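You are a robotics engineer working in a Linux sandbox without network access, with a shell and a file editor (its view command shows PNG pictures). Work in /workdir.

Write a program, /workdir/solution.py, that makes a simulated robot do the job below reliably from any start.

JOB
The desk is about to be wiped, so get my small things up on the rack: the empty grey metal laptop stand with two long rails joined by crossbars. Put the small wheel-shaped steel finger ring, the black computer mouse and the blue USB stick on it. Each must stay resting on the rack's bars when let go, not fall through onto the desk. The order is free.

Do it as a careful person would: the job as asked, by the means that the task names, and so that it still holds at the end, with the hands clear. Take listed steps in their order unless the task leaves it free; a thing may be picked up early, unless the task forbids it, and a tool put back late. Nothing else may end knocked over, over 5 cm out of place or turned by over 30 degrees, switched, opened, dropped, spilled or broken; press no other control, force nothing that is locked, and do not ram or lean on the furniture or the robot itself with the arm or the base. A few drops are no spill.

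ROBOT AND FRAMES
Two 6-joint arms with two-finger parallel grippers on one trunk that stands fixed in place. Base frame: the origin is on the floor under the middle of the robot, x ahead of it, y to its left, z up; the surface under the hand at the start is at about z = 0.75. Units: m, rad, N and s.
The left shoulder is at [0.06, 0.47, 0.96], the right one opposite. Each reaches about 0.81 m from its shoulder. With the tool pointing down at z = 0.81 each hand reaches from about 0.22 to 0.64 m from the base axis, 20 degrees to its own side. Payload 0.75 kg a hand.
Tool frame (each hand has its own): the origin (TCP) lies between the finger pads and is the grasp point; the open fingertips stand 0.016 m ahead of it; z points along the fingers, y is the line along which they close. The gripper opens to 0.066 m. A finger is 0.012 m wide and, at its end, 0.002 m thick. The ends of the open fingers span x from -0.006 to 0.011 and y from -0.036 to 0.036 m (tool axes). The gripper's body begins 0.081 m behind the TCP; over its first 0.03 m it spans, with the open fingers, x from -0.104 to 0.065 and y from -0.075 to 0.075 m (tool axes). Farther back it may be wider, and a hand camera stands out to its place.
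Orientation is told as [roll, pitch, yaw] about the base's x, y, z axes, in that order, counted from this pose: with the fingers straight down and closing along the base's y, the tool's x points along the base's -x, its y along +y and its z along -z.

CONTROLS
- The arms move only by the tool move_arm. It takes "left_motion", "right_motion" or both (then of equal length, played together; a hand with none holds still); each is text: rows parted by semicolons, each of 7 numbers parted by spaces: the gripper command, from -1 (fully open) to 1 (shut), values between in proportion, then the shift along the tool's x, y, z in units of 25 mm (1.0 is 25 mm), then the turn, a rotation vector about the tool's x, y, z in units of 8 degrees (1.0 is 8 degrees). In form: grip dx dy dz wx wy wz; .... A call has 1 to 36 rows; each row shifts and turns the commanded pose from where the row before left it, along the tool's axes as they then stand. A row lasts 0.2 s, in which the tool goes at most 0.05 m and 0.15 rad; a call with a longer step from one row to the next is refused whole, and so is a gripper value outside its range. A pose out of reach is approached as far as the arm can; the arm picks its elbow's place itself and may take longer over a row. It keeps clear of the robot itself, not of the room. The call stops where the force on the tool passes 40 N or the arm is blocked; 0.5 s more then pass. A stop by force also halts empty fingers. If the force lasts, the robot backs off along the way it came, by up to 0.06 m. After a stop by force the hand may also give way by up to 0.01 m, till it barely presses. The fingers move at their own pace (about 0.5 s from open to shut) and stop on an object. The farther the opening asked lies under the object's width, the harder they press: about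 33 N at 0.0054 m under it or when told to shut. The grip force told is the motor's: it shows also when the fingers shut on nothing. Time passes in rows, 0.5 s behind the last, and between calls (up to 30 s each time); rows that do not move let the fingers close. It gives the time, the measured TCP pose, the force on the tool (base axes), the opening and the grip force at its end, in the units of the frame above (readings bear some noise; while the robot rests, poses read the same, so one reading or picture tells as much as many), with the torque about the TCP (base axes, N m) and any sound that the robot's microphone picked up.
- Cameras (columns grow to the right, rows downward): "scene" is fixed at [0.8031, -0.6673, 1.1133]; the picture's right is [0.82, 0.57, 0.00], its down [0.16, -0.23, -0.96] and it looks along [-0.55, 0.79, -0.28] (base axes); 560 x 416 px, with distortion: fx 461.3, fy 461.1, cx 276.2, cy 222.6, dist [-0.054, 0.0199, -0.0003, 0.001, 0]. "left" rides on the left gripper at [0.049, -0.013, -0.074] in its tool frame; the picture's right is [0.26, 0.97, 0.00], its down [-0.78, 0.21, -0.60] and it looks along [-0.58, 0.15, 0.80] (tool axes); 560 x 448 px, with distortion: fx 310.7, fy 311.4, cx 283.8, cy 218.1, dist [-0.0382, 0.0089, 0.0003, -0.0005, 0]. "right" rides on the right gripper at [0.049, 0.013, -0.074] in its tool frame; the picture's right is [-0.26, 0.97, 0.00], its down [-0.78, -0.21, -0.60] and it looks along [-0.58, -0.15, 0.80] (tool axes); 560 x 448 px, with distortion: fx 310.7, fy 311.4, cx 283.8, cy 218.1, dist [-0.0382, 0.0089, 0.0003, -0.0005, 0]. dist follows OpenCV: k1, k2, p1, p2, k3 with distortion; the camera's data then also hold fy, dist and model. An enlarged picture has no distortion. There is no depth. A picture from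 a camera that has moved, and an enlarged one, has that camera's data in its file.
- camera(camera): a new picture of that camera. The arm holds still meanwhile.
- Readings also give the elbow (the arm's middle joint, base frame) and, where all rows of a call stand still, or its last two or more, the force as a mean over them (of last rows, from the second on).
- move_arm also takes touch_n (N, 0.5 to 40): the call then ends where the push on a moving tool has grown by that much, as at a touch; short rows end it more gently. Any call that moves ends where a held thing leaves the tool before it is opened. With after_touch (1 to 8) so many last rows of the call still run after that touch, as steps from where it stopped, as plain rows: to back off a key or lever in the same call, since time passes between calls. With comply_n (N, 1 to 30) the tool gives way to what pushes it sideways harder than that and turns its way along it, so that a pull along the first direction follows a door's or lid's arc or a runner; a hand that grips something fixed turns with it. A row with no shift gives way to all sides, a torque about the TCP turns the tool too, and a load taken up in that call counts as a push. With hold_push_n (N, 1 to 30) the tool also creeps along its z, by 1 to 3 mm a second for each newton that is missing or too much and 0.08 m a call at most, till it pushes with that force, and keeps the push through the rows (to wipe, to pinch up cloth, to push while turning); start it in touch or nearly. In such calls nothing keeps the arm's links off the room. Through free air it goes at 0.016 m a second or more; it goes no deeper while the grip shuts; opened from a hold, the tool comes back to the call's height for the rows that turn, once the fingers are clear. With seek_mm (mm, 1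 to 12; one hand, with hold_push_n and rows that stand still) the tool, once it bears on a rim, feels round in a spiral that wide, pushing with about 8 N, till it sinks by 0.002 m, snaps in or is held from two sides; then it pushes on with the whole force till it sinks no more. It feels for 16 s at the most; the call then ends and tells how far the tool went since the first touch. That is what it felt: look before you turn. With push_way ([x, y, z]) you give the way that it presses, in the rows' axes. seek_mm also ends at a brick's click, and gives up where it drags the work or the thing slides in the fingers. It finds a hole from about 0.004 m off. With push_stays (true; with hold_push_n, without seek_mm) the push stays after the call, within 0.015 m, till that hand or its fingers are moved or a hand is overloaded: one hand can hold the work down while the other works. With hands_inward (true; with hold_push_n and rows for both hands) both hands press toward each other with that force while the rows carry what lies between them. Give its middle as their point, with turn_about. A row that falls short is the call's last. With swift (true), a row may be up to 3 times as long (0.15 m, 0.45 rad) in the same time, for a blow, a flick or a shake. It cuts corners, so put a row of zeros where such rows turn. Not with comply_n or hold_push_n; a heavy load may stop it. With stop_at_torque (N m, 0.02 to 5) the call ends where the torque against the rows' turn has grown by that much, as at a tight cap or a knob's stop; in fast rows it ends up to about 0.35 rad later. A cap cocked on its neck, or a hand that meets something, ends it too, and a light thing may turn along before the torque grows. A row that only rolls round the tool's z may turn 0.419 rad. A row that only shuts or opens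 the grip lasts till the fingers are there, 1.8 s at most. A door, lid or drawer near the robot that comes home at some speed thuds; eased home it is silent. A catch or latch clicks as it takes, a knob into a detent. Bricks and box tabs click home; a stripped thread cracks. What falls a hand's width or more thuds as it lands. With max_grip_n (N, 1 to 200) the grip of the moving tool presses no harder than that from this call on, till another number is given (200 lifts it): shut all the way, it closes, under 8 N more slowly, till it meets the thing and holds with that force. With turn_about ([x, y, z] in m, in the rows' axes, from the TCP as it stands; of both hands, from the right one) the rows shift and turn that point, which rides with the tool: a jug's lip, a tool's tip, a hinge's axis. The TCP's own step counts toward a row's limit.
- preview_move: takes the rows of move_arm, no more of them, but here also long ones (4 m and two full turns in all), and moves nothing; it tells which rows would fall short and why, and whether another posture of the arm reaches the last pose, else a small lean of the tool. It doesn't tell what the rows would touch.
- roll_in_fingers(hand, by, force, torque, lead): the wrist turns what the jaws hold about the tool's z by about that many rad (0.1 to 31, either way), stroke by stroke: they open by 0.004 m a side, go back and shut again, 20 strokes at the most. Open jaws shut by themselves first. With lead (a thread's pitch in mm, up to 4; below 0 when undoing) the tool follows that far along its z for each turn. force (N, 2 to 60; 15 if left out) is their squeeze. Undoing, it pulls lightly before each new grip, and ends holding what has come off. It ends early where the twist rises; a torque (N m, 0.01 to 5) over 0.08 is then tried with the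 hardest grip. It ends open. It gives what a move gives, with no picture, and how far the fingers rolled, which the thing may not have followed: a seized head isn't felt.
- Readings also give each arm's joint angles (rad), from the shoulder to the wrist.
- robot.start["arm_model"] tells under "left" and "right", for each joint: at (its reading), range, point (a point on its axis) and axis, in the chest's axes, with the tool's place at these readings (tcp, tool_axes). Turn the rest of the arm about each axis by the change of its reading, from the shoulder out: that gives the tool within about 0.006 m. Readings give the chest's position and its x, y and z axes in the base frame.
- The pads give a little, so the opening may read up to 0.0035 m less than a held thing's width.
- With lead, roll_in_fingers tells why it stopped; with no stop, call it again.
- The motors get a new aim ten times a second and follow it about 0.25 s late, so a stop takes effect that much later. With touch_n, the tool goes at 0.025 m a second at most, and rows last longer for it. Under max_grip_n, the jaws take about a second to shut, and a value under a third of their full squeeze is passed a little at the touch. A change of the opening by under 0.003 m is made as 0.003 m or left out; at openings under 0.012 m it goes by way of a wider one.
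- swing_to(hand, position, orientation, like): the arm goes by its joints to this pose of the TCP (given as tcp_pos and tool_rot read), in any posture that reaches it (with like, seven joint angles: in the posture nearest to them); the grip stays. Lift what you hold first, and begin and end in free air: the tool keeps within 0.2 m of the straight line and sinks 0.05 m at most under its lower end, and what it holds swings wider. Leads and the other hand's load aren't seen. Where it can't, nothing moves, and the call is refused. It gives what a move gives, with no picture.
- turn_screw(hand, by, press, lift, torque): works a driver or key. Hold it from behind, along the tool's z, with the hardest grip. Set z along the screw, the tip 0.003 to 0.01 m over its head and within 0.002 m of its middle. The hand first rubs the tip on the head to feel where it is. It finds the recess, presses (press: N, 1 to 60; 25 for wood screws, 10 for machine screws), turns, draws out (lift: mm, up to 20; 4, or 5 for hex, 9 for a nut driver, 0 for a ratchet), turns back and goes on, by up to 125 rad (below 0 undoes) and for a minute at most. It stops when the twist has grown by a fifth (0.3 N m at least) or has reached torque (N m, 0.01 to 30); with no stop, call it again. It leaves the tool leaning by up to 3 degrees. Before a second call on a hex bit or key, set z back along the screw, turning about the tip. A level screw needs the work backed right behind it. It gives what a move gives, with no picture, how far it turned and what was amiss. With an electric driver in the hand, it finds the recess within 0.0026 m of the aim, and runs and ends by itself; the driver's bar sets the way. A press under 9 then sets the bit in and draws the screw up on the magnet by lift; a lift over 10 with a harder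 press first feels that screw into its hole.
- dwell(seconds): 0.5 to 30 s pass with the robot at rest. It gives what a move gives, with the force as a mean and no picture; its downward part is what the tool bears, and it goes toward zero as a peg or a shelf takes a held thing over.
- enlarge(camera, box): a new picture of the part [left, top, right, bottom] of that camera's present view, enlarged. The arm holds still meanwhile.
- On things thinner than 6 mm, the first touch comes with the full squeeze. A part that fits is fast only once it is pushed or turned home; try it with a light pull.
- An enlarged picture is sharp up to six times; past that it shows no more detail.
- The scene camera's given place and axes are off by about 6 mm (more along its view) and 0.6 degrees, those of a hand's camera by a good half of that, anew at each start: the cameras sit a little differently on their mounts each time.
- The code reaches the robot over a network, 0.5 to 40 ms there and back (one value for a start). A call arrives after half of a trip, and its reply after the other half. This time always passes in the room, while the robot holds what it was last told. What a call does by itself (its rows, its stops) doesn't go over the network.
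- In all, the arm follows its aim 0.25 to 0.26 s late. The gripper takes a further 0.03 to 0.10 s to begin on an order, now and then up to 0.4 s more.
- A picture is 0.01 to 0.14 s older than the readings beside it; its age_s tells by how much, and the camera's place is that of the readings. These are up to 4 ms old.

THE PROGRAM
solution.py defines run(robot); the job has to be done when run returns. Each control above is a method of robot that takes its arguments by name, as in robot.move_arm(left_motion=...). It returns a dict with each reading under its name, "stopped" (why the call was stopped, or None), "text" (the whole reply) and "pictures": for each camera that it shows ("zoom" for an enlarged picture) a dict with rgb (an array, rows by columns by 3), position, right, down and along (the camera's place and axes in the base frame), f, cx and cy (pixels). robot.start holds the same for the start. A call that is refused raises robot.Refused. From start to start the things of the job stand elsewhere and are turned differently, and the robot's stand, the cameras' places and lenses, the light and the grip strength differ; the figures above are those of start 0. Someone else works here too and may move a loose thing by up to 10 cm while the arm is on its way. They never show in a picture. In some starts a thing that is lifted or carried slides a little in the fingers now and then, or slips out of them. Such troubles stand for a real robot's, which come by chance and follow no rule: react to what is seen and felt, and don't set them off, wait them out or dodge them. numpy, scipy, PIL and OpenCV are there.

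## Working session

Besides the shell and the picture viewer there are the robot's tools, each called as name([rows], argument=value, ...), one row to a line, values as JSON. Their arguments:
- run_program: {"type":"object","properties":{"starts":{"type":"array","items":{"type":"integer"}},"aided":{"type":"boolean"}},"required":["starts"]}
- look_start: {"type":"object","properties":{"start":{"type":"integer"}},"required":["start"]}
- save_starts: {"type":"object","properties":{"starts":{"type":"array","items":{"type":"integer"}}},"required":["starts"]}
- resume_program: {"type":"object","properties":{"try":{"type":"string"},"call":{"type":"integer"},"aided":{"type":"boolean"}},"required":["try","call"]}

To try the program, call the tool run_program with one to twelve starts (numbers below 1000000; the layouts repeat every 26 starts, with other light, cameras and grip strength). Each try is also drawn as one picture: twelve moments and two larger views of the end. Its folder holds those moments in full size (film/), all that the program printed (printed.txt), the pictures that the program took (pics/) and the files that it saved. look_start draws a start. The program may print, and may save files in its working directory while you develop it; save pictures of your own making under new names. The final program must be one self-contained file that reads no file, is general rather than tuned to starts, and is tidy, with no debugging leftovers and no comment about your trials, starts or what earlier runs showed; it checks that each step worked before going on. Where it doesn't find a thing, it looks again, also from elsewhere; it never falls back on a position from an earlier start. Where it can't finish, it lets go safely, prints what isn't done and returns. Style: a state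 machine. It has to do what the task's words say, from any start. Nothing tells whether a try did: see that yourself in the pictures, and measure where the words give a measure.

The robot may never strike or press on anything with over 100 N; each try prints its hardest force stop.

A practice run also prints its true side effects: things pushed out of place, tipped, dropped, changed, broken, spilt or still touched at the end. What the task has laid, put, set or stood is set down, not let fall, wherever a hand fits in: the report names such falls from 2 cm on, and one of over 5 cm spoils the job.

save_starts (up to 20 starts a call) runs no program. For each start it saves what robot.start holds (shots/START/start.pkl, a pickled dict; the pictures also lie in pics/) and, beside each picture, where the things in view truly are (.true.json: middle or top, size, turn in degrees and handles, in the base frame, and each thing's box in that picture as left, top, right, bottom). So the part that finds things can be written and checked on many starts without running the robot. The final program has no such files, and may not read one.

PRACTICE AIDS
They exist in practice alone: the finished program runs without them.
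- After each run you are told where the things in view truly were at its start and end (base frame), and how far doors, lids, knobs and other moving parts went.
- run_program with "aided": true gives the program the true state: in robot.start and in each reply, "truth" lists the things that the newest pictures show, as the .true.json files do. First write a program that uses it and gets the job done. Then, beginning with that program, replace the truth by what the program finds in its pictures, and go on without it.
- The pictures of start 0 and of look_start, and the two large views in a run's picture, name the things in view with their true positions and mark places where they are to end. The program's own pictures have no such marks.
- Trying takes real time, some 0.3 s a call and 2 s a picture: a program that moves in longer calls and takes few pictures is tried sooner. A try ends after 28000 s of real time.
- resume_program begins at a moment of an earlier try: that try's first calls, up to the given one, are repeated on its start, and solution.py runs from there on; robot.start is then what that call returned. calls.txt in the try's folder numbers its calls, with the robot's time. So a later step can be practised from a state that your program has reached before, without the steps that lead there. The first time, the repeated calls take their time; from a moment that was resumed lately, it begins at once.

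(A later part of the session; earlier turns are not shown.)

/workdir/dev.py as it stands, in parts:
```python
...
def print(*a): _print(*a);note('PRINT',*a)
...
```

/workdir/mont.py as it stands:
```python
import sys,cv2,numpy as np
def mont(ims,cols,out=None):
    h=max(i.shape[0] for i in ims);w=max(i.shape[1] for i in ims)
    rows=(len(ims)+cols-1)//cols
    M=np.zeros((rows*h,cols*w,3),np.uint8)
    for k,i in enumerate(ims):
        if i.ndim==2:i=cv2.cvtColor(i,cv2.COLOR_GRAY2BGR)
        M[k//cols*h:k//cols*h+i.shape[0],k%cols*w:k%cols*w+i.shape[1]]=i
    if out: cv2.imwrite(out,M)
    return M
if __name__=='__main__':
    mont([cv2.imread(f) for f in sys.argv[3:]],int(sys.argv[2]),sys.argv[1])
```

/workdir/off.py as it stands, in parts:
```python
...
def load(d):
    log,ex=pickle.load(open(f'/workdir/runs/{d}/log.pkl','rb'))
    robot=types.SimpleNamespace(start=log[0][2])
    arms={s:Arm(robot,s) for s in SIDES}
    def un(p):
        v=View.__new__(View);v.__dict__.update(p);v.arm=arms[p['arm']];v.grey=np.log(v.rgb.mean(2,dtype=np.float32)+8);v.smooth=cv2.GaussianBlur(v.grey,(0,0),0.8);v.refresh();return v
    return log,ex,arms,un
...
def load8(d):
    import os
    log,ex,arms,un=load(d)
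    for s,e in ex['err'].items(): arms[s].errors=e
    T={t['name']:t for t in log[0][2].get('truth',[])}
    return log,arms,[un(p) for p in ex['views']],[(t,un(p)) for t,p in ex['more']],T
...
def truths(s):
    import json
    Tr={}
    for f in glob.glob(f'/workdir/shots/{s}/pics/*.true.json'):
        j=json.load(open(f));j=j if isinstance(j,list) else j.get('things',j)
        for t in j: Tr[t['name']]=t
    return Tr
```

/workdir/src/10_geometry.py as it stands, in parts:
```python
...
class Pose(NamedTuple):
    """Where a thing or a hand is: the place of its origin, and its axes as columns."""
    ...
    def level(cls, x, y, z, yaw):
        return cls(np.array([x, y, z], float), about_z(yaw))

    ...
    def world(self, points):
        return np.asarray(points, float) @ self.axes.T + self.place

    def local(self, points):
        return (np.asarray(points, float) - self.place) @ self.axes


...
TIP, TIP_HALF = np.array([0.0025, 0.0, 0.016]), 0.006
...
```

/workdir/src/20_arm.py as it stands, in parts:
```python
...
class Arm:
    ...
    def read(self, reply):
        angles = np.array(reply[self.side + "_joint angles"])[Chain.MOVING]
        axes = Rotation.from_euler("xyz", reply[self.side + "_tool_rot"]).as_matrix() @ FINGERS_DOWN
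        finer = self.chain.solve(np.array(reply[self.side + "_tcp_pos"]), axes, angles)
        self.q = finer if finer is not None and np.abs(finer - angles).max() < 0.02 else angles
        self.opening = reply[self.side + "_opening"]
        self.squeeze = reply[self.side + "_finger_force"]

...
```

```bash
cd /workdir; cat src/70_job.py
```

```text
# ---------------------------------------------------------------- the job, as a state machine

class State(Enum):
    CALIBRATE = auto()
    FIND_RACK = auto()
    CHOOSE = auto()
    FIND = auto()
    APPROACH = auto()
    GRASP = auto()
    CARRY = auto()
    SET_DOWN = auto()
    VERIFY = auto()
    INSPECT = auto()
    PUT_BACK = auto()
    LET_GO = auto()
    FINISH = auto()
    END = auto()


class Job:
    MAX_FAILURES = 8
    HOVER, ABOVE = 0.065, 0.025
    HEIGHTS = DESK_Z + np.array([0.001, 0.01, 0.019, 0.028])

    def __init__(self, robot):
        self.robot = robot
        self.arms = [Arm(robot, side) for side in SIDES]
        self.rack, self.things = Rack(), [Mouse(), Stick(), Ring()]
        self.arm = self.thing = self.transfer = None
        self.overview, self.recent = [], []
        self.calibrated = self.holding = False
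        self.setbacks = 0

    def run(self):
        state = State.CALIBRATE
        while state is not State.END:
            note("--", state.name)
            try:
                state = getattr(self, state.name.lower())()
            except (Trouble, self.robot.Refused) as trouble:
                print(f"{state.name}: {trouble}")
                state = self.after_trouble(state)

    def after_trouble(self, state):
        """Counts a failure, and gives the state that deals with it."""
        if state is State.FINISH:
            return State.END
        if state in (State.CALIBRATE, State.FIND_RACK, State.LET_GO):
            self.setbacks += 1
        else:
            self.thing.failures += 1
            self.thing.placed = False
        if state in (State.GRASP, State.CARRY, State.SET_DOWN):
            self.thing.failed_transfers.append(self.transfer)
        self.recent = self.recent[:1]
        if state is State.LET_GO:
            return State.FINISH if self.setbacks > self.MAX_FAILURES else State.LET_GO
        return State.PUT_BACK if self.holding and state is not State.PUT_BACK else State.LET_GO

    # ------------------------------------------------------------ looking

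    def use(self, arm, opening=FULL_OPENING):
        """Takes up an arm, with the other one out of its way."""
        for other in self.arms:
            if other is not arm:
                self.arm = other
                other.park()
        self.arm = arm
        arm.set_opening(opening)

    def look(self):
        self.recent = [self.arm.look()] + self.recent[:7]
        return self.recent[0]

    def close_up(self, thing, pose):
        """An enlarged picture of the place where a thing is expected."""
        view, box = self.look(), thing.box(pose)
        zoom = self.arm.zoom(view, Box(pose, np.array(box.low) - 0.008, np.array(box.high) + 0.008).points(1.0))
        keep(thing.name, view, zoom or view)
        return zoom or view

    def sweep(self):
        """Pictures of the whole desk, from both hands; each further sweep takes them from slightly other places."""
        twist = 0.12 * np.sin(len(self.overview) / len(SURVEY))
        views = []
        for arm in self.arms:
            self.use(arm)
            for x, y, z, yaw, lean, bank in SURVEY:
                axes = hand_axes(yaw * arm.sign + twist, lean, bank * arm.sign)
                arm.travel(arm.raised(Pose(np.array([x, y * arm.sign, z]), axes), z))
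                views.append(self.look())
        self.overview = self.overview + views
        return views

    def look_around(self, place):
        """Pictures of the surroundings of a place."""
        views = []
        for angle in np.arange(6) * np.pi / 3:
            lookouts = plan_lookouts(self.arms, (place + 0.085 * heading(angle)) * [1, 1, 0] + (DESK_Z + 0.04) * UP)
            if lookouts:
                self.use(lookouts[0])
                self.arm.travel(lookouts[1][0])
                views.append(self.look())
                keep("around", views[-1])
        return views

    def examine(self, thing, guess):
        """The thing's pose, from two close looks at where it is thought to be, or None."""
        lookouts = plan_lookouts(self.arms, guess.world(thing.SIZE[2] / 2 * UP))
        if not lookouts:
            return None
        self.use(lookouts[0])
        views = []
        for hand in lookouts[1]:
            self.arm.travel(hand)
            views.append(self.close_up(thing, guess))
        return thing.fit(views, guess, 0.004)

    def candidates(self, thing):
        """Lists of places where a thing may be: as last seen, in the newest pictures, around there, anywhere."""
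        if thing.pose:
            yield [thing.pose]
            for _ in range(2):
                yield thing.guesses(self.recent[:4], self.HEIGHTS)[:1]
            yield thing.guesses(self.look_around(thing.pose.place), self.HEIGHTS)[:3]
        yield thing.guesses(self.sweep(), self.HEIGHTS)[:4]

    def locate(self, thing):
        tried = []
        for guess in itertools.chain.from_iterable(self.candidates(thing)):
            if all(np.linalg.norm(guess.place - place) > 0.003 for place in tried):
                note("guess", guess.place, np.degrees(guess.yaw))
                tried.append(guess.place)
                pose = self.examine(thing, guess)
                if pose:
                    thing.pose = pose
                    return
        thing.failures += 2
        raise Trouble(f"the {thing.name} was not found")

    def confirm_rack(self, views, pose):
        """Checks that the rack still stands where it was seen, behind the thing at this pose."""
        hiding = [self.thing.box(pose), *self.others()]
        if not self.rack.confirm([view.without(hiding) for view in views]):
            self.rack.lost = True
            raise Trouble("the rack is not where it was")

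    def others(self):
        return [other.box(other.pose) for other in self.things if other is not self.thing and other.pose]

    # ------------------------------------------------------------ handling

    def move_held(self, pose, speed):
        """Brings the held thing to a pose, and checks that it is still there."""
        try:
            self.arm.go(pose @ self.transfer.hold, speed)
        finally:
            self.note_loss()
        if not self.holding:
            raise Trouble(f"the {self.thing.name} slipped out of the fingers")

    def note_loss(self):
        """If the fingers have shut on nothing, the thing is taken to lie below them."""
        if self.holding and self.arm.opening < 0.4 * self.transfer.grip.width:
            self.holding = False
            below = self.arm.pose @ self.transfer.hold.inverse
            self.thing.pose = Pose.level(*below.place[:2], DESK_Z + 0.005, below.yaw)

    def haul(self, start, goal):
        """Lifts the held thing and takes it to above a goal."""
        height = carry_height(self.thing, self.transfer, start, goal, self.rack.lips() + self.others())
        note("height", height)
        self.move_held(start.at_height(height), 0.05)
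        keep("lifted", self.arm.look())
        self.move_held(goal.at_height(height), 0.08)

    def lower(self, goal):
        """Sets the held thing down from above a goal."""
        hand = goal @ self.transfer.hold
        self.move_held(goal.shifted(0.01 * UP), 0.04)
        self.arm.nudge(hand.shifted(0.007 * UP))
        note("   above", (self.arm.pose.place - hand.place) * 1000)
        self.move_held(goal, 0.02)
        note("   down", (self.arm.pose.place - hand.place) * 1000)
        if self.arm.pose.place[2] > hand.place[2] + 0.0035:
            self.arm.nudge(hand)
            note("   nudged", (self.arm.pose.place - hand.place) * 1000)

    def release(self):
        """Opens the fingers and draws them off upward."""
        self.thing.pose = self.arm.pose @ self.transfer.hold.inverse
        self.arm.set_opening(min(self.transfer.grip.width + 0.014, FULL_OPENING))
        self.holding = False
        self.arm.go(self.arm.raised(self.arm.pose, self.arm.pose.place[2] + 0.04), 0.04)

    # ------------------------------------------------------------ the states

    def calibrate(self):
        self.sweep()
        self.arm.park()
        for gate in (0.06, 0.02):
            sightings = calibrate_arms(self.arms, self.overview, gate)
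        note(sightings)
        if min(sightings) < 200:
            raise Trouble("the hands' cameras could not be calibrated")
        self.calibrated = True
        for thing in self.things:
            thing.pose = next(iter(thing.guesses(self.overview, [DESK_Z])), None)
        return State.FIND_RACK

    def find_rack(self):
        views = self.sweep() if self.rack.pose or self.setbacks else self.overview
        pose = self.rack.fit(views, self.rack.guess(views))
        if pose is None:
            raise Trouble("the rack was not found")
        self.rack.pose, self.rack.lost = pose, False
        return State.CHOOSE

    def choose(self):
        if self.setbacks > 3:
            return State.FINISH
        if not self.calibrated:
            return State.CALIBRATE
        if self.rack.lost:
            return State.FIND_RACK
        waiting = [thing for thing in self.things if not thing.placed and thing.failures < self.MAX_FAILURES]
        if not waiting:
            return State.INSPECT
        self.thing = min(waiting, key=lambda thing: thing.failures // 4)
        return State.FIND

    def find(self):
        self.locate(self.thing)
        if self.rack.bears(self.thing):
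            return State.VERIFY
        self.transfer = plan_transfer(self.arms, self.thing, self.rack, self.others())
        return State.APPROACH

    def approach(self):
        thing, (arm, grip, hold, _) = self.thing, self.transfer
        self.use(arm, grip.opening)
        pick = thing.pose @ hold
        arm.travel(pick.shifted(-self.HOVER * pick.axes[:, 2]))
        for last in (False, True):
            pose = thing.fit([self.close_up(thing, thing.pose)], thing.pose, 1e-4)
            if pose is None:
                raise Trouble(f"the {thing.name} is not where it was")
            thing.pose = pose
            if not last:
                arm.settle((pose @ hold).shifted(self.ABOVE * UP), 0.05)
        return State.GRASP

    def grasp(self):
        thing, (arm, grip, hold, _) = self.thing, self.transfer
        pick = thing.pose @ hold
        arm.settle(pick.shifted(0.01 * UP), 0.03, nudges=1)
        if arm.settle(pick, 0.02) > 0.004:
            raise Trouble(f"the fingers did not get down around the {thing.name}")
        arm.set_opening(0.0, max_grip_n=thing.SQUEEZE)
        arm.read(self.robot.dwell(seconds=0.7))
        note("closed", arm.opening, arm.squeeze, (arm.pose.place - pick.place) * 1000)
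        keep("closed", arm.look())
        if abs(arm.opening - grip.width) > 0.005:
            raise Trouble(f"the fingers did not close on the {thing.name}")
        miss = pick.local(arm.pose.place) * [1, 0, 1]
        self.transfer = self.transfer._replace(hold=Pose(hold.world(miss), hold.axes))
        self.holding = True
        return State.CARRY

    def carry(self):
        self.haul(self.thing.pose, self.rack.pose @ self.transfer.goal)
        view = self.look()
        keep("carried", view)
        note("carried", self.arm.opening, self.arm.squeeze)
        self.confirm_rack([view], view.hand @ self.transfer.hold.inverse)
        return State.SET_DOWN

    def set_down(self):
        self.lower(self.rack.pose @ self.transfer.goal)
        keep("down", self.arm.look())
        self.release()
        return State.VERIFY

    def verify(self):
        self.recent = []
        self.locate(self.thing)
        if not self.rack.bears(self.thing):
            raise Trouble(f"the {self.thing.name} does not rest firmly on the rack")
        self.confirm_rack(self.recent[:2], self.thing.pose)
        self.thing.placed = True
        return State.CHOOSE

    def inspect(self):
        """Looks once more at the things that were placed before the last one."""
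        for thing in [thing for thing in self.things if thing.placed and thing is not self.thing]:
            self.thing = thing
            self.verify()
        return State.FINISH

    def put_back(self):
        self.haul(self.arm.pose @ self.transfer.hold.inverse, self.thing.pose)
        self.lower(self.thing.pose)
        self.release()
        return State.CHOOSE

    def let_go(self):
        """Lowers whatever is still held until it touches, opens the hand and lifts it clear."""
        arm = self.arm
        while self.holding:
            below = (arm.pose @ self.transfer.hold.inverse).shifted(-0.008 * UP)
            self.move_held(below, 0.02)
            if below.place[2] < DESK_Z or arm.pose.place[2] > (below @ self.transfer.hold).place[2] + 0.005:
                self.release()
        arm.set_opening(self.transfer.grip.opening if self.transfer else FULL_OPENING)
        arm.go(arm.raised(arm.pose, Arm.CRUISE), 0.05)
        return State.CHOOSE

    def finish(self):
        for thing in self.things:
            print(f"The {thing.name} is {'on' if thing.placed else 'NOT on'} the rack.")
        for arm in self.arms:
            arm.park()
        return State.END


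def run(robot):
    Job(robot).run()
```

```bash
cd /workdir; ls runs/016_start35; head -120 runs/016_start35/notes.txt; cat runs/016_start35/printed.txt | head -40; cat pics.py trace.py off.py slides.py
```

```text
calls.txt
film
film.png
log.pkl
notes.txt
pics
printed.txt
solution.py
[0] -- CALIBRATE
[65] [2855, 3416]
[65] -- FIND_RACK
[65] rack fit [ 0.4175 -0.1098  0.7663] [ 1.0014 -2.5     0.5702] 0.9205 2303
[65] -- CHOOSE
[65] -- FIND
[65] guess [0.6497 0.1278 0.751 ] 177.7699
[74] mouse fit [0.6487 0.1285 0.7525] [178.2001   0.3067] 0.6875 128
[74] on rack [232.7358 235.5804 -28.1666] [177.5849   2.8089] -1.0
[74] plan mouse left 8.0 goal [0.037 0.045 0.   ] 169 0.06 pick rpy [-13. -34.   5.]
[74] -- APPROACH
[80] mouse fit [0.6469 0.1288 0.7525] [177.9754   0.3065] 0.7368 57
[81]    settle [-0.4571 -1.4961  1.8812]
[82]    settle [1.1483 0.3081 0.7642]
[82]    settled [1.1483 0.3081 0.7642]
[85] mouse fit [0.6466 0.1287 0.7525] [177.6988   0.3065] 0.8043 46
[85] -- GRASP
[86]    settle [-1.0627 -1.2887  0.2256]
[87]    settled [-0.4713  1.9221 -4.773 ]
[88]    settle [ 0.7576 -1.6785  3.7383]
[89]    settle [ 1.3574 -0.6817  3.4358]
[90]    settled [ 0.9511  0.4207 -0.1555]
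[92] closed 0.0582 16.9 [ 0.7487  0.4206 -0.3564]
[94] -- CARRY
[94] height 0.793
[95] PRINT CARRY: the left arm stopped: stopped in row 5 (left hand): the held thing left the tool; the commanded pose is now the measured one
[95] -- LET_GO
[97] -- CHOOSE
[97] -- FIND
[97] guess [0.6441 0.1296 0.755 ] 177.9377
[106] mouse fit [0.6497 0.1275 0.7529] [177.3921   0.3583] 0.8046 174
[106] on rack [233.7731 234.5201 -27.7331] [176.7694   2.9349] -1.0
[106] plan mouse left 8.9 goal [0.037 0.045 0.   ] 169 0.06 pick rpy [-12. -34.   4.]
[106] -- APPROACH
[112] mouse fit [0.6469 0.1281 0.7529] [177.4234   0.3583] 0.7895 57
[113]    settle [-0.5225  0.0091 -0.6364]
[113]    settled [-0.5225  0.0091 -0.6364]
[116] mouse fit [0.6465 0.1282 0.7529] [177.5557   0.3583] 0.7551 49
[116] -- GRASP
[117]    settle [ 0.7656 -1.1004 -0.2081]
[117]    settled [ 0.7656 -1.1004 -0.2081]
[118]    settle [ 0.3583  0.2577 -0.3859]
[118]    settled [ 0.3583  0.2577 -0.3859]
[120] closed 0.0592 18.0 [-0.4468  0.1968 -3.1779]
[122] -- CARRY
[122] height 0.793
[123] PRINT CARRY: the left arm stopped: stopped in row 5 (left hand): the held thing left the tool; the commanded pose is now the measured one
[123] -- LET_GO
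[125] -- CHOOSE
[125] -- FIND
[125] guess [0.6461 0.1278 0.755 ] 177.3327
[134] mouse fit [0.6521 0.1263 0.753 ] [176.2161   0.1441] 0.7771 166
[134] on rack [236.1031 233.3176 -27.703 ] [175.596    2.8136] -1.0
[134] plan mouse left 10.1 goal [0.037 0.045 0.   ] 169 0.06 pick rpy [-12. -34.   3.]
[134] -- APPROACH
[140] mouse fit [0.6497 0.1271 0.753 ] [176.5037   0.1441] 0.807 57
[141]    settle [-0.9753 -0.7385 -0.7608]
[141]    settled [-0.9753 -0.7385 -0.7608]
[144] mouse fit [0.6493 0.1272 0.753 ] [176.6348   0.1441] 0.76 50
[144] -- GRASP
[145]    settle [1.136  0.521  0.7663]
[145]    settled [1.136  0.521  0.7663]
[146]    settle [ 0.7511 -1.4568 -0.9149]
[147]    settle [-0.5667  0.5066 -0.3096]
[147]    settled [-0.5667  0.5066 -0.3096]
[149] closed 0.057 17.9 [-0.3608 -0.2055  0.8841]
[151] -- CARRY
[151] height 0.793
[152] PRINT CARRY: the left arm stopped: stopped in row 4 (left hand): the held thing left the tool; the commanded pose is now the measured one
[152] -- LET_GO
[154] -- CHOOSE
[154] -- FIND
[154] guess [0.6471 0.1314 0.755 ] 176.5502
[163] mouse fit [0.6524 0.127  0.7529] [176.1201   0.2741] 0.8171 175
[163] on rack [236.4154 234.0177 -27.8988] [175.4987   2.9577] -1.0
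[163] plan mouse left 11.1 goal [0.037 0.045 0.   ] 169 0.06 pick rpy [-12. -34.   3.]
[163] -- APPROACH
[169] mouse fit [0.6501 0.1279 0.7529] [177.2549   0.2738] 0.7368 57
[170]    settle [-0.3036 -1.1262 -0.8764]
[170]    settled [-0.3036 -1.1262 -0.8764]
[173] mouse fit [0.6493 0.128  0.7529] [176.7575   0.2737] 0.8163 49
[173] -- GRASP
[174]    settle [-1.2572  0.6578 -2.825 ]
[175]    settled [ 0.6599  0.3925 -1.6701]
[176]    settle [ 1.0747 -1.2446  5.3658]
[177]    settle [-0.3375 -0.4402 -1.8051]
[178]    settled [-0.3482  1.9494 -2.3077]
[180] closed 0.0586 17.5 [-0.2438  1.4353 -1.8996]
[182] -- CARRY
[182] height 0.793
[183] PRINT CARRY: the left arm stopped: stopped in row 4 (left hand): the held thing left the tool; the commanded pose is now the measured one
[183] -- LET_GO
[185] -- CHOOSE
[185] -- FIND
[185] guess [ 0.3031 -0.2899  0.75  ] 78.3407
[195] stick fit [ 0.3016 -0.298   0.7536] 0.0841
[195] on rack [-116.7328 -179.9284   -8.9858] [77.5337  2.693 ] -1.0
[195] plan USB stick right 0.8 goal [-0.045  -0.0724  0.    ] 0 0.017 pick rpy [ 0.  0. 78.]
[195] -- APPROACH
[200] stick fit [ 0.3018 -0.2971  0.7536] 0.0
[201]    settle [-1.9467 -0.2545 -0.3451]
[202]    settle [-2.2076 -0.4046 -1.7367]
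[203]    settled [ 0.4225 -0.5259  0.3118]
[206] PRINT APPROACH: the USB stick is not where it was
[206] -- LET_GO
[208] -- CHOOSE
[208] -- FIND
[208] guess [ 0.3034 -0.2898  0.7491] 77.717
[217] guess [ 0.3769 -0.2827  0.751 ] 80.7635
[226] stick fit [ 0.3765 -0.2903  0.7536] 0.0817
[226] on rack [ -42.296  -172.9343  -12.3631] [80.4536  2.693 ] -1.0
[226] plan USB stick right 0.9 goal [-0.045  -0.0724  0.    ] 0 0.017 pick rpy [ 0.  0. 81.]
[226] -- APPROACH
[231] stick fit [ 0.3765 -0.2894  0.7536] 0.0
[232]    settle [-2.3829 -0.0006  0.0745]
[233]    settle [-0.8681 -0.585  -1.2013]
[234]    settled [-0.8722 -0.5431 -1.4253]
[237] stick fit [ 0.3768 -0.2892  0.7536] 0.0
[237] -- GRASP
[238]    settle [2.0741 1.7814 2.1222]
CARRY: the left arm stopped: stopped in row 5 (left hand): the held thing left the tool; the commanded pose is now the measured one
CARRY: the left arm stopped: stopped in row 5 (left hand): the held thing left the tool; the commanded pose is now the measured one
CARRY: the left arm stopped: stopped in row 4 (left hand): the held thing left the tool; the commanded pose is now the measured one
CARRY: the left arm stopped: stopped in row 4 (left hand): the held thing left the tool; the commanded pose is now the measured one
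APPROACH: the USB stick is not where it was
CARRY: the left arm stopped: stopped in row 5 (left hand): the held thing left the tool; the commanded pose is now the measured one
CARRY: the left arm stopped: stopped in row 5 (left hand): the held thing left the tool; the commanded pose is now the measured one
CARRY: the left arm stopped: stopped in row 4 (left hand): the held thing left the tool; the commanded pose is now the measured one
APPROACH: the mouse is not where it was
The mouse is NOT on the rack.
The USB stick is on the rack.
The ring is on the rack.
from off import *
d=sys.argv[1];log,arms,views,more,T=load8(d)
lo,hi=(int(sys.argv[2]),int(sys.argv[3])) if len(sys.argv)>3 else (0,9999)
sc=float(sys.argv[4]) if len(sys.argv)>4 else 0.5
ims=[]
for t,v in more:
    if lo<=int(t.split()[0])<=hi:
        im=cv2.resize(bgr(v),(int(560*sc),int(448*sc)),interpolation=cv2.INTER_AREA);cv2.putText(im,t,(3,14),0,0.45,(0,255,255),1);ims.append(im)
mont(ims,min(len(ims),int(3.01/sc)),'v/a.png')
from off import *
d=sys.argv[1];lo,hi=map(int,sys.argv[2:4]);side=sys.argv[4]
log,arms,views,more,T=load8(d);a=arms[side]
import io,contextlib
with contextlib.redirect_stdout(io.StringIO()):
    rack=Rack();rack.pose=rack.fit(views[:20],rack.guess(views[:20]))
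for i in range(lo,hi+1):
    n,kw,r=log[i]
    if side+'_tcp_pos' not in r: continue
    a.read(r);p=a.pose
    tips=rack.pose.local(p.world([TIP+[0,s*a.opening/2,0] for s in(-1,1)]))*1000
    tr={t['name']:t for t in r.get('truth',[])}
    print(i,n,f"{r['time_s']:.1f}",'tips',tips.round(1).tolist(),'open',a.opening,'F',r.get(side+'_wrist_force'),r.get('stopped') or '',*[(k.split()[-1],tr[k]['centre'],tr[k]['yaw'],tr[k]['tilt']) for k in tr if k.split()[-1] in sys.argv[5:] and n=='camera'])
import glob,pickle,sys,types,time
exec(''.join(open(f).read() for f in sorted(glob.glob('/workdir/src/[1-8]*.py'))))
from mont import mont
np.set_printoptions(precision=4,suppress=True,linewidth=200)
def load(d):
    log,ex=pickle.load(open(f'/workdir/runs/{d}/log.pkl','rb'))
    robot=types.SimpleNamespace(start=log[0][2])
    arms={s:Arm(robot,s) for s in SIDES}
    def un(p):
        v=View.__new__(View);v.__dict__.update(p);v.arm=arms[p['arm']];v.grey=np.log(v.rgb.mean(2,dtype=np.float32)+8);v.smooth=cv2.GaussianBlur(v.grey,(0,0),0.8);v.refresh();return v
    return log,ex,arms,un
def bgr(v,g=0.6): return (255*(v.rgb[...,::-1]/255.)**g).astype(np.uint8).copy()
def show_err(arms):
    for a in arms.values(): print(' ',np.degrees(a.errors[:6]).round(2),(a.errors[6:9]*1000).round(1),np.degrees(a.errors[9:]).round(2))
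def loadcal(d):
    log,ex,arms,un=load(d)
    for s,e in pickle.load(open(f'/workdir/runs/{d}/err.pkl','rb')).items(): arms[s].errors=e
    return log,ex,arms,un

def draw(v,pts,im=None,col=(0,0,255)):
    im=bgr(v) if im is None else im
    for p in v.project(pts):
        if np.abs(p).max()<5000: cv2.circle(im,tuple(np.round(p*16).astype(int)),14,col,-1,cv2.LINE_AA,4)
    return im
def shapefit(make,x,views,reaches,contrast,prior=None):
    x=np.array(x,float);x0=x.copy()
    for reach in reaches:
        o,pose=make(x)
        marks=[(v,*find_marks(o,pose,v,reach,contrast)) for v in views]
        def res(x):
            o,pose=make(x);P=pose.world(o.points)
            r=[(np.sum((f-v.project(P[i]))*n,1)/sc*1000)[s>contrast] for v,i,n,f,s,sc in marks if len(i)]
            return np.r_[np.concatenate(r),(x-x0)/(0.02 if prior is None else prior)*0.3]
        out=least_squares(res,x,loss='cauchy',f_scale=max(0.25,reach*250),x_scale=0.001,diff_step=None);x=out.x
    print('median miss mm',np.median(np.abs(out.fun)),len(out.fun))
    return x
def seg(a,b,n,width=0.,shade=1.,facing=UP):
    a=np.array(a,float);b=np.array(b,float)
    return Outline.along([a,b],np.linalg.norm(b-a)/n,width,shade,facing)
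def load8(d):
    import os
    log,ex,arms,un=load(d)
    for s,e in ex['err'].items(): arms[s].errors=e
    T={t['name']:t for t in log[0][2].get('truth',[])}
    return log,arms,[un(p) for p in ex['views']],[(t,un(p)) for t,p in ex['more']],T
def note(*a): print(*[np.round(x,4) if isinstance(x,(np.ndarray,float)) else x for x in a])
def truths(s):
    import json
    Tr={}
    for f in glob.glob(f'/workdir/shots/{s}/pics/*.true.json'):
        j=json.load(open(f));j=j if isinstance(j,list) else j.get('things',j)
        for t in j: Tr[t['name']]=t
    return Tr
from off import *
import os
for d in sorted(glob.glob(f'/workdir/runs/{sys.argv[1]}_start*')):
    log,ex=pickle.load(open(d+'/log.pkl','rb'))
    robot=types.SimpleNamespace(start=log[0][2]);arms={s:Arm(robot,s) for s in SIDES}
    for s,e in ex['err'].items(): arms[s].errors=e
    out=[];ref=None
    for tag,p in ex['more']:
        i,k=tag.split(' ',1);i=int(i)
        if k not in('closed','lifted','carried','down'): continue
        a=arms[p['arm']];hand=a.chain.pose(p['q']+a.errors[:6])
        ts=[t for t in log[i][2].get('truth',[]) if t['name'] in('steel finger ring','usb stick','computer mouse') and np.linalg.norm(t['centre']-hand.place)<0.05]
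        if not ts: out.append(k+'?');continue
        t=min(ts,key=lambda t:np.linalg.norm(t['centre']-hand.place));loc=hand.local(t['centre'])*1000
        if k=='closed' or ref is None: ref=loc;out.append('\n  '+t['name'].split()[-1])
        out.append(f"{(loc-ref).round().astype(int).tolist()}{t['tilt']}°")
    print(os.path.basename(d),*out)
```

```bash
cd /workdir; python pics.py 016_start35 74 125 0.6; python trace.py 016_start35 85 98 left mouse; grep -h "plan mouse\|closed 0.0[56]" runs/01[456]_start*/notes.txt | head -70
```

```text
86 move_arm 129.3 tips [[245.1, 202.3, -0.4], [248.0, 266.8, -13.4]] open 0.0659 F [5.3, -5.2, 4.8] 
87 move_arm 130.6 tips [[245.8, 205.5, -5.8], [248.2, 270.2, -18.2]] open 0.0659 F [-5.2, 3.7, 5.3] 
88 move_arm 131.8 tips [[246.6, 201.7, -6.7], [249.7, 266.1, -20.1]] open 0.0659 F [-22.2, 13.1, 6.2] 
89 move_arm 132.9 tips [[247.4, 202.7, -7.0], [250.2, 267.1, -20.5]] open 0.0659 F [0.7, -1.9, 3.7] 
90 move_arm 134.0 tips [[246.8, 203.8, -10.8], [249.5, 268.3, -23.9]] open 0.0659 F [-11.2, 8.1, 3.9] 
91 move_arm 135.4 tips [[246.5, 207.6, -11.9], [248.9, 264.6, -23.3]] open 0.0582 F [-22.4, 13.6, 6.5] 
92 dwell 136.6 tips [[246.7, 207.6, -11.9], [249.2, 264.6, -23.3]] open 0.0582 F [3.8, -3.8, 5.5] 
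93 dwell 137.6 tips [[246.8, 207.4, -11.9], [249.3, 264.5, -23.3]] open 0.0582 F [3.0, -2.8, 5.2] 
95 move_arm 139.9 tips [[247.0, 231.2, 17.8], [247.4, 243.1, 15.4]] open 0.0122 F [-10.7, 6.1, -1.0] stopped in row 5 (left hand): the held thing left the tool; the commanded pose is now the measured one
96 move_arm 141.8 tips [[244.9, 205.2, 22.3], [247.0, 269.7, 9.3]] open 0.0659 F [-14.8, 8.4, -0.8] 
97 move_arm 143.5 tips [[245.9, 205.5, 65.8], [248.6, 270.1, 52.8]] open 0.0659 F [-3.8, 1.9, -8.4] 
98 move_arm 144.7 tips [[246.3, 205.5, 66.6], [249.0, 270.1, 53.6]] open 0.0659 F [-1.3, 1.5, -8.7] 
[74] plan mouse left 2.3 goal [ 0.037   0.     -0.0024] 0 pick rpy [ -6. -25.  19.]
[93] closed 0.0601 17.5 [ 1.8408 -0.3332  0.3304]
[74] plan mouse left 1.5 goal [ 0.037   0.     -0.0024] 0 pick rpy [ -5. -15.  18.]
[91] closed 0.0602 17.9 [ 0.6573  0.4326 -0.3028]
[74] plan mouse left 2.7 goal [ 0.037   0.     -0.0024] 0 pick rpy [ -5. -25.  19.]
[88] closed 0.0602 18.0 [-0.2831  0.5984 -0.7558]
[74] plan mouse left 1.5 goal [ 0.037   0.     -0.0024] 0 pick rpy [ -5. -15.  18.]
[89] closed 0.06 19.1 [ 1.9339 -0.705   0.7791]
[74] plan mouse left 0.9 goal [ 0.037   0.     -0.0024] 180 pick rpy [  0. -15.  -0.]
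[91] closed 0.0601 17.3 [1.2091 0.6158 0.0074]
[74] plan mouse left 2.3 goal [ 0.037   0.     -0.0024] 0 pick rpy [ -5. -25.  19.]
[90] closed 0.06 19.4 [-0.2717  0.4975 -0.7774]
[74] plan mouse left 4.9 goal [ 0.037   0.     -0.0024] 0 pick rpy [-11. -29.  23.]
[89] closed 0.06 17.5 [-0.4585  0.4721 -0.8821]
[74] plan mouse left 1.6 goal [ 0.037   0.     -0.0024] 0 pick rpy [ -5. -15.  18.]
[90] closed 0.0601 16.8 [0.5116 0.9383 0.3309]
[74] plan mouse left 6.1 goal [ 0.037   0.     -0.0024] 0 pick rpy [-11. -29.  23.]
[92] closed 0.0606 16.8 [ 1.1889 -0.7731 -2.0059]
[74] plan mouse left 5.6 goal [ 0.037   0.     -0.0024] 0 pick rpy [-11. -30.  22.]
[89] closed 0.0602 18.2 [-0.2774 -0.2484 -1.1405]
[74] plan mouse left 2.3 goal [ 0.037   0.     -0.0024] 0 pick rpy [ -5. -25.  19.]
[91] closed 0.0601 17.6 [ 1.5192 -0.4145  0.0732]
[74] plan mouse left 1.3 goal [ 0.037   0.     -0.0024] 0 pick rpy [ -5. -15.  19.]
[88] closed 0.06 17.8 [ 0.7798  0.4089 -0.7088]
[74] plan mouse left 2.6 goal [ 0.037   0.     -0.0024] 0 pick rpy [ -6. -25.  19.]
[88] closed 0.06 22.2 [-0.5522 -0.1755 -0.3472]
[74] plan mouse left 3.6 goal [ 0.037   0.     -0.0024] 0 pick rpy [ -6. -30.  20.]
[91] closed 0.0605 18.5 [ 1.1974  0.0401 -0.9718]
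[74] plan mouse left 4.0 goal [ 0.037   0.     -0.0024] 0 0.06 pick rpy [ -6. -30.  20.]
[90] closed 0.0602 17.7 [ 0.1228  0.6465 -0.1677]
[74] plan mouse left 4.1 goal [ 0.037   0.     -0.0024] 0 0.06 pick rpy [-11. -29.  22.]
[91] closed 0.0605 18.8 [ 1.6593  0.0904 -1.6977]
[74] plan mouse left 0.9 goal [ 0.037   0.     -0.0024] 180 0.06 pick rpy [ -1. -15.  -2.]
[91] closed 0.0603 18.7 [-0.0331 -0.5096  0.6881]
[74] plan mouse left 0.7 goal [ 0.037   0.     -0.0024] 0 0.06 pick rpy [ -0. -10.  17.]
[93] closed 0.0612 18.6 [ 0.4571 -0.6256 -2.6496]
[74] plan mouse left 2.6 goal [ 0.037   0.     -0.0024] 180 0.06 pick rpy [  1. -30.   2.]
[90] closed 0.0602 18.4 [ 1.4308  0.1942 -0.5372]
[74] plan mouse left 8.0 goal [0.037 0.045 0.   ] 169 0.06 pick rpy [-13. -34.   5.]
[92] closed 0.0582 16.9 [ 0.7487  0.4206 -0.3564]
[106] plan mouse left 8.9 goal [0.037 0.045 0.   ] 169 0.06 pick rpy [-12. -34.   4.]
[120] closed 0.0592 18.0 [-0.4468  0.1968 -3.1779]
[134] plan mouse left 10.1 goal [0.037 0.045 0.   ] 169 0.06 pick rpy [-12. -34.   3.]
[149] closed 0.057 17.9 [-0.3608 -0.2055  0.8841]
[163] plan mouse left 11.1 goal [0.037 0.045 0.   ] 169 0.06 pick rpy [-12. -34.   3.]
[180] closed 0.0586 17.5 [-0.2438  1.4353 -1.8996]
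[337] plan mouse left 13.6 goal [0.037 0.03  0.   ] 157 0.06 pick rpy [-11. -35.   5.]
[351] closed 0.0573 16.0 [ 1.9779 -0.8022  1.9402]
[365] plan mouse left 14.8 goal [0.037 0.03  0.   ] 157 0.06 pick rpy [-13. -34.   5.]
[382] closed 0.0579 16.8 [ 0.4792  0.0308 -0.0465]
[405] plan mouse left 40.7 goal [ 0.037   0.015  -0.0024] 157 0.06 pick rpy [-13. -39.   7.]
[419] closed 0.0573 16.9 [ 0.339  -0.3953  1.6245]
[442] plan mouse left 35.4 goal [ 0.037   0.015  -0.0024] 157 0.06 pick rpy [-13. -39.   7.]
[74] plan mouse left 0.3 goal [ 0.037   0.     -0.0024] 180 0.06 pick rpy [ 0.  0. -8.]
[92] closed 0.0608 19.4 [ 0.8874 -0.6463  0.4453]
[74] plan mouse left 4.6 goal [ 0.037   0.     -0.0024] 0 0.06 pick rpy [ -6. -35.  -3.]
[88] closed 0.0606 17.3 [-0.8062 -0.6908 -2.0505]
```

View /workdir/v/a.png

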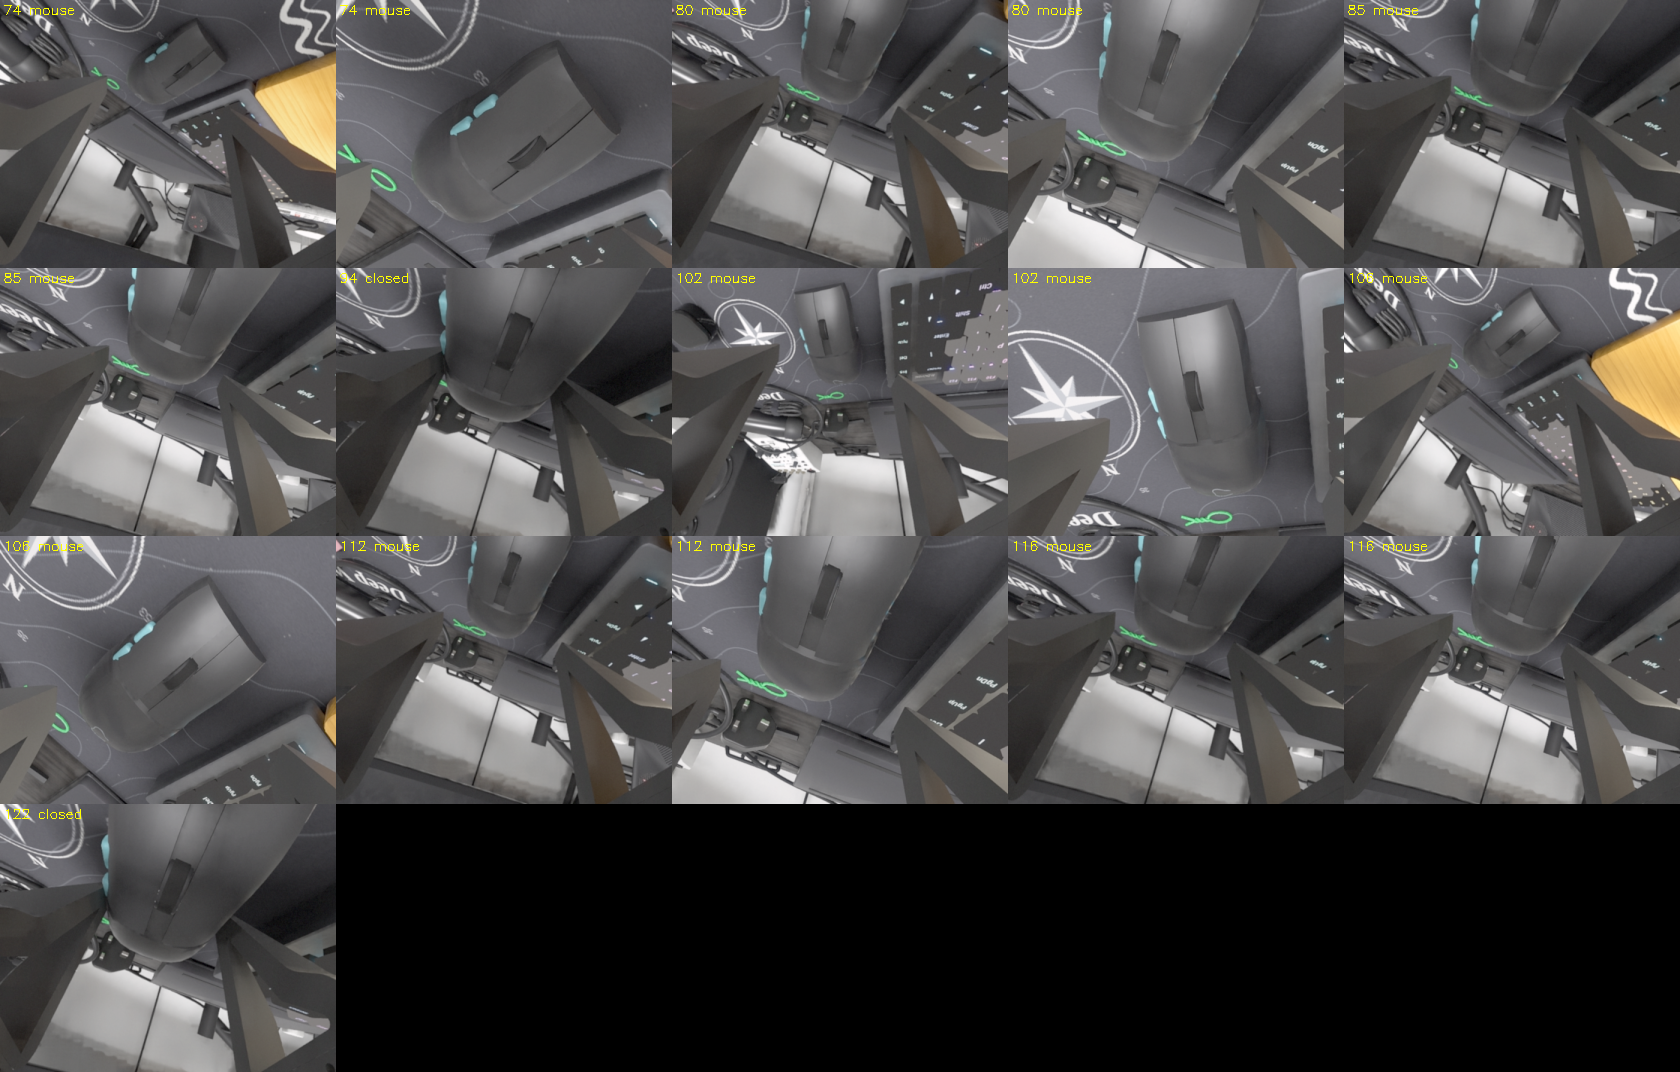

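```bash
cd /workdir; cat > grips.py <<'EOF'
from off import *
import io,contextlib,os
for d in sorted(sum([glob.glob(f'/workdir/runs/{a}_start*') for a in sys.argv[1:]],[])):
    log,arms,views,more,T=load8(os.path.basename(d))
    for k,(tag,v) in enumerate(more):
        i,kind=tag.split(' ',1);i=int(i)
        if kind!='closed' or v.opening<0.05: continue
        ts=[t for t in log[i][2].get('truth',[]) if t['name']=='computer mouse']
        out=f'{os.path.basename(d)} {i} open {v.opening}'
        tips=v.hand.world([TIP+[0,s*v.opening/2,0] for s in(-1,1)])
        if ts:
            t=ts[0];m=Pose.level(*t['centre'][:2],t['centre'][2]-0.019,np.radians(t['yaw']+90))
            loc=m.local(tips)*1000;loc=loc[np.argsort(loc[:,1])]
            out+=f" z0 {m.place[2]:.4f} yaw {np.degrees(m.yaw):.0f} tilt {t['tilt']} tips {loc.round(1).tolist()} fing {m.axes.T@v.hand.axes[:,2]}"
        lost=[r.get('stopped') for n,kw,r in log[i:i+3] if r.get('stopped')]
        print(out,'LOST' if lost else '')
EOF
python grips.py 014 015 016
```

```text
Traceback (most recent call last):
  File "/workdir/grips.py", line 4, in <module>
    log,arms,views,more,T=load8(os.path.basename(d))
                          ~~~~~^^^^^^^^^^^^^^^^^^^^^
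  File "/workdir/off.py", line 42, in load8
    log,ex,arms,un=load(d)
                   ~~~~^^^
  File "/workdir/off.py", line 6, in load
    log,ex=pickle.load(open(f'/workdir/runs/{d}/log.pkl','rb'))
           ~~~~~~~~~~~^^^^^^^^^^^^^^^^^^^^^^^^^^^^^^^^^^^^^^^^^
EOFError: Ran out of input
```

```bash
cd /workdir; python grips.py 015 016; python - <<'EOF'
import pickle,numpy as np
v=pickle.load(open('/workdir/vox.pkl','rb'))
print(type(v), [ (type(x), getattr(x,'shape',None)) for x in v] if isinstance(v,(tuple,list)) else getattr(v,'shape',None))
EOF
```

```text
015_start11 91 open 0.06 z0 0.7530 yaw 17 tilt 0 tips [[-16.7, -22.7, 12.9], [-17.9, 36.5, 3.5]] fing [ 0.4992 -0.1263 -0.8572] 
015_start12 92 open 0.0601 z0 0.7530 yaw 17 tilt 0 tips [[-13.8, -34.4, 8.9], [-12.7, 25.5, 3.7]] fing [ 0.2601 -0.0874 -0.9616] 
015_start13 94 open 0.0606 z0 0.7530 yaw 17 tilt 1 tips [[-9.7, -29.4, 11.7], [-10.4, 30.3, 0.9]] fing [ 0.5242 -0.1454 -0.8391] 
015_start15 91 open 0.0602 z0 0.7530 yaw 17 tilt 0 tips [[-21.6, -34.7, 15.0], [-21.5, 24.6, 4.5]] fing [ 0.5008 -0.1512 -0.8523] 
015_start16 93 open 0.0601 z0 0.7530 yaw 17 tilt 0 tips [[-19.0, -32.8, 9.7], [-19.6, 27.1, 5.0]] fing [ 0.4336 -0.0656 -0.8987] 
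015_start17 90 open 0.06 z0 0.7530 yaw 17 tilt 0 tips [[-17.0, -27.3, 7.2], [-17.3, 32.5, 1.8]] fing [ 0.2657 -0.0849 -0.9603] 
015_start18 90 open 0.06 z0 0.7530 yaw 17 tilt 0 tips [[-9.1, -31.4, 9.9], [-9.5, 28.4, 5.2]] fing [ 0.4217 -0.0677 -0.9042] 
015_start20 93 open 0.0605 z0 0.7530 yaw 16 tilt 0 tips [[-13.6, -28.0, 8.6], [-16.7, 32.2, 3.8]] fing [ 0.5282 -0.0408 -0.8482] 
016_start22 92 open 0.0602 z0 0.7530 yaw 17 tilt 0 tips [[-9.4, -27.7, 12.1], [-10.9, 32.3, 6.9]] fing [ 0.4976 -0.063  -0.8651] 
016_start23 93 open 0.0605 z0 0.7540 yaw 18 tilt 2 tips [[-15.0, -30.9, 11.3], [-14.4, 28.6, 0.2]] fing [ 0.51   -0.1617 -0.8449] 
016_start24 93 open 0.0603 z0 0.7530 yaw 178 tilt 0 tips [[-20.2, -37.4, 4.3], [-21.0, 22.9, 5.0]] fing [-0.2589  0.0084 -0.9659] 
016_start25 95 open 0.0612 z0 0.7530 yaw 16 tilt 1 tips [[-13.5, -26.5, -0.1], [-15.4, 34.7, -0.2]] fing [ 0.1901  0.0056 -0.9817] 
016_start28 92 open 0.0602 z0 0.7530 yaw -177 tilt 0 tips [[-18.0, -31.5, 4.1], [-17.7, 28.7, 3.7]] fing [-0.4989 -0.004  -0.8666] 
016_start35 94 open 0.0582 z0 0.7530 yaw 178 tilt 0 tips [[-6.8, -27.7, 5.6], [-6.3, 29.5, 15.9]] fing [-0.5704  0.1495 -0.8076] LOST
016_start35 122 open 0.0592 z0 0.7530 yaw 178 tilt 0 tips [[-4.7, -28.4, 3.2], [-4.0, 29.9, 13.5]] fing [-0.5713  0.1482 -0.8073] LOST
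016_start35 151 open 0.0566 z0 0.7540 yaw 176 tilt 1 tips [[-4.7, -26.9, 7.0], [-5.6, 28.9, 16.0]] fing [-0.563   0.122  -0.8174] LOST
016_start35 182 open 0.0586 z0 0.7530 yaw 177 tilt 1 tips [[-5.5, -28.4, 4.5], [-5.2, 29.3, 14.7]] fing [-0.5622  0.1468 -0.8139] LOST
016_start35 353 open 0.0573 z0 0.7530 yaw 178 tilt 0 tips [[-8.0, -28.3, 7.7], [-8.6, 28.3, 16.8]] fing [-0.584   0.1231 -0.8024] LOST
016_start35 384 open 0.0579 z0 0.7540 yaw 179 tilt 1 tips [[-7.5, -28.1, 4.7], [-6.5, 28.9, 14.9]] fing [-0.5697  0.1546 -0.8072] LOST
016_start35 421 open 0.0573 z0 0.7540 yaw 179 tilt 1 tips [[-3.8, -28.1, 6.5], [-5.9, 28.2, 16.8]] fing [-0.6408  0.1153 -0.759 ] LOST
016_start45 94 open 0.0608 z0 0.7530 yaw 173 tilt 1 tips [[-18.7, -28.4, 4.2], [-17.8, 32.4, 3.5]] fing [ 0.0094 -0.0124 -0.9999] 
016_start47 90 open 0.0606 z0 0.7530 yaw -6 tilt 0 tips [[-16.5, -26.8, 9.5], [-16.1, 33.6, 4.6]] fing [ 0.575  -0.0687 -0.8152] 
<class 'tuple'> [(<class 'numpy.ndarray'>, (272,)), (<class 'numpy.ndarray'>, (144,)), (<class 'numpy.ndarray'>, (88,)), (<class 'list'>, None)]
```

```bash
cd /workdir; python - <<'EOF'
import pickle,numpy as np
X,Y,Z,L=pickle.load(open('/workdir/vox.pkl','rb'))
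print(X[[0,-1]],Y[[0,-1]],Z[[0,-1]],len(L),[ (type(l),getattr(l,'shape',None)) for l in L][:3])
EOF
grep -ln "vox.pkl" *.py; grep -n "MAX_STRETCH" src/*.py; python - <<'EOF'
exec(open('/workdir/off.py').read())
for s in range(26):
    T=truths(s)
    m=T.get('computer mouse');r=[t for k,t in T.items() if 'stand' in k]
    print(s,m and (m['centre'],m['yaw']),r and (r[0]['centre'][:2],r[0]['yaw']))
EOF
```

```text
[-0.068   0.0675] [-0.036   0.0355] [0.     0.0435] 3 [(<class 'numpy.ndarray'>, (272, 144, 88)), (<class 'numpy.ndarray'>, (272, 144, 88)), (<class 'numpy.ndarray'>, (272, 144, 88))]
src/20_arm.py:8:    MAX_STRETCH, CRUISE = 0.595, 0.86
src/20_arm.py:36:        if self.chain.stretch(place, axes) > self.MAX_STRETCH:
src/20_arm.py:79:            place = place + inward * max(0.0, self.chain.stretch(place, axes) + spare - self.MAX_STRETCH)
src/60_plan.py:42:    if stretch > arm.MAX_STRETCH - 0.003 or twist > 1.9:
0 ([0.631, 0.199, 0.772], -73.0) ([0.364, 0.031], -108.0)
1 ([0.681, 0.249, 0.772], -73.0) ([0.41, 0.052], -104.0)
2 ([0.68, 0.282, 0.772], 92.0) ([0.423, 0.094], -84.0)
3 ([0.631, 0.199, 0.772], -73.0) ([0.381, 0.03], -90.0)
4 ([0.631, 0.149, 0.772], -73.0) ([0.381, -0.02], -90.0)
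5 ([0.631, 0.199, 0.772], -73.0) ([0.355, 0.034], -104.0)
6 ([0.617, 0.233, 0.772], 89.0) ([0.381, 0.03], -90.0)
7 ([0.681, 0.149, 0.772], -73.0) ([0.431, -0.02], -90.0)
8 ([0.681, 0.249, 0.772], -73.0) ([0.431, 0.08], -90.0)
9 ([0.657, 0.129, 0.772], 88.0) ([0.425, -0.111], -89.0)
10 ([0.631, 0.199, 0.772], -73.0) ([0.354, 0.072], -86.0)
11 ([0.631, 0.099, 0.772], -73.0) ([0.341, -0.045], -92.0)
12 ([0.631, 0.199, 0.772], -73.0) ([0.381, 0.03], -90.0)
13 ([0.631, 0.099, 0.772], -73.0) ([0.346, -0.08], -96.0)
14 ([0.631, 0.099, 0.772], -73.0) ([0.381, -0.07], -90.0)
15 ([0.631, 0.099, 0.772], -73.0) ([0.35, -0.017], -85.0)
16 ([0.681, 0.249, 0.772], -73.0) ([0.419, 0.077], -100.0)
17 ([0.631, 0.199, 0.772], -73.0) ([0.374, 0.023], -98.0)
18 ([0.681, 0.249, 0.772], -73.0) ([0.401, 0.088], -90.0)
19 ([0.532, 0.284, 0.772], 83.0) ([0.339, 0.064], -86.0)
20 ([0.681, 0.199, 0.772], -73.0) ([0.396, 0.093], -88.0)
21 ([0.706, 0.185, 0.772], -96.0) ([0.481, -0.02], -90.0)
22 ([0.681, 0.199, 0.772], -73.0) ([0.412, 0.042], -79.0)
23 ([0.681, 0.199, 0.772], -73.0) ([0.431, 0.03], -90.0)
24 ([0.613, 0.228, 0.772], 87.0) ([0.364, 0.016], -94.0)
25 ([0.631, 0.249, 0.772], -73.0) ([0.359, 0.071], -100.0)
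```

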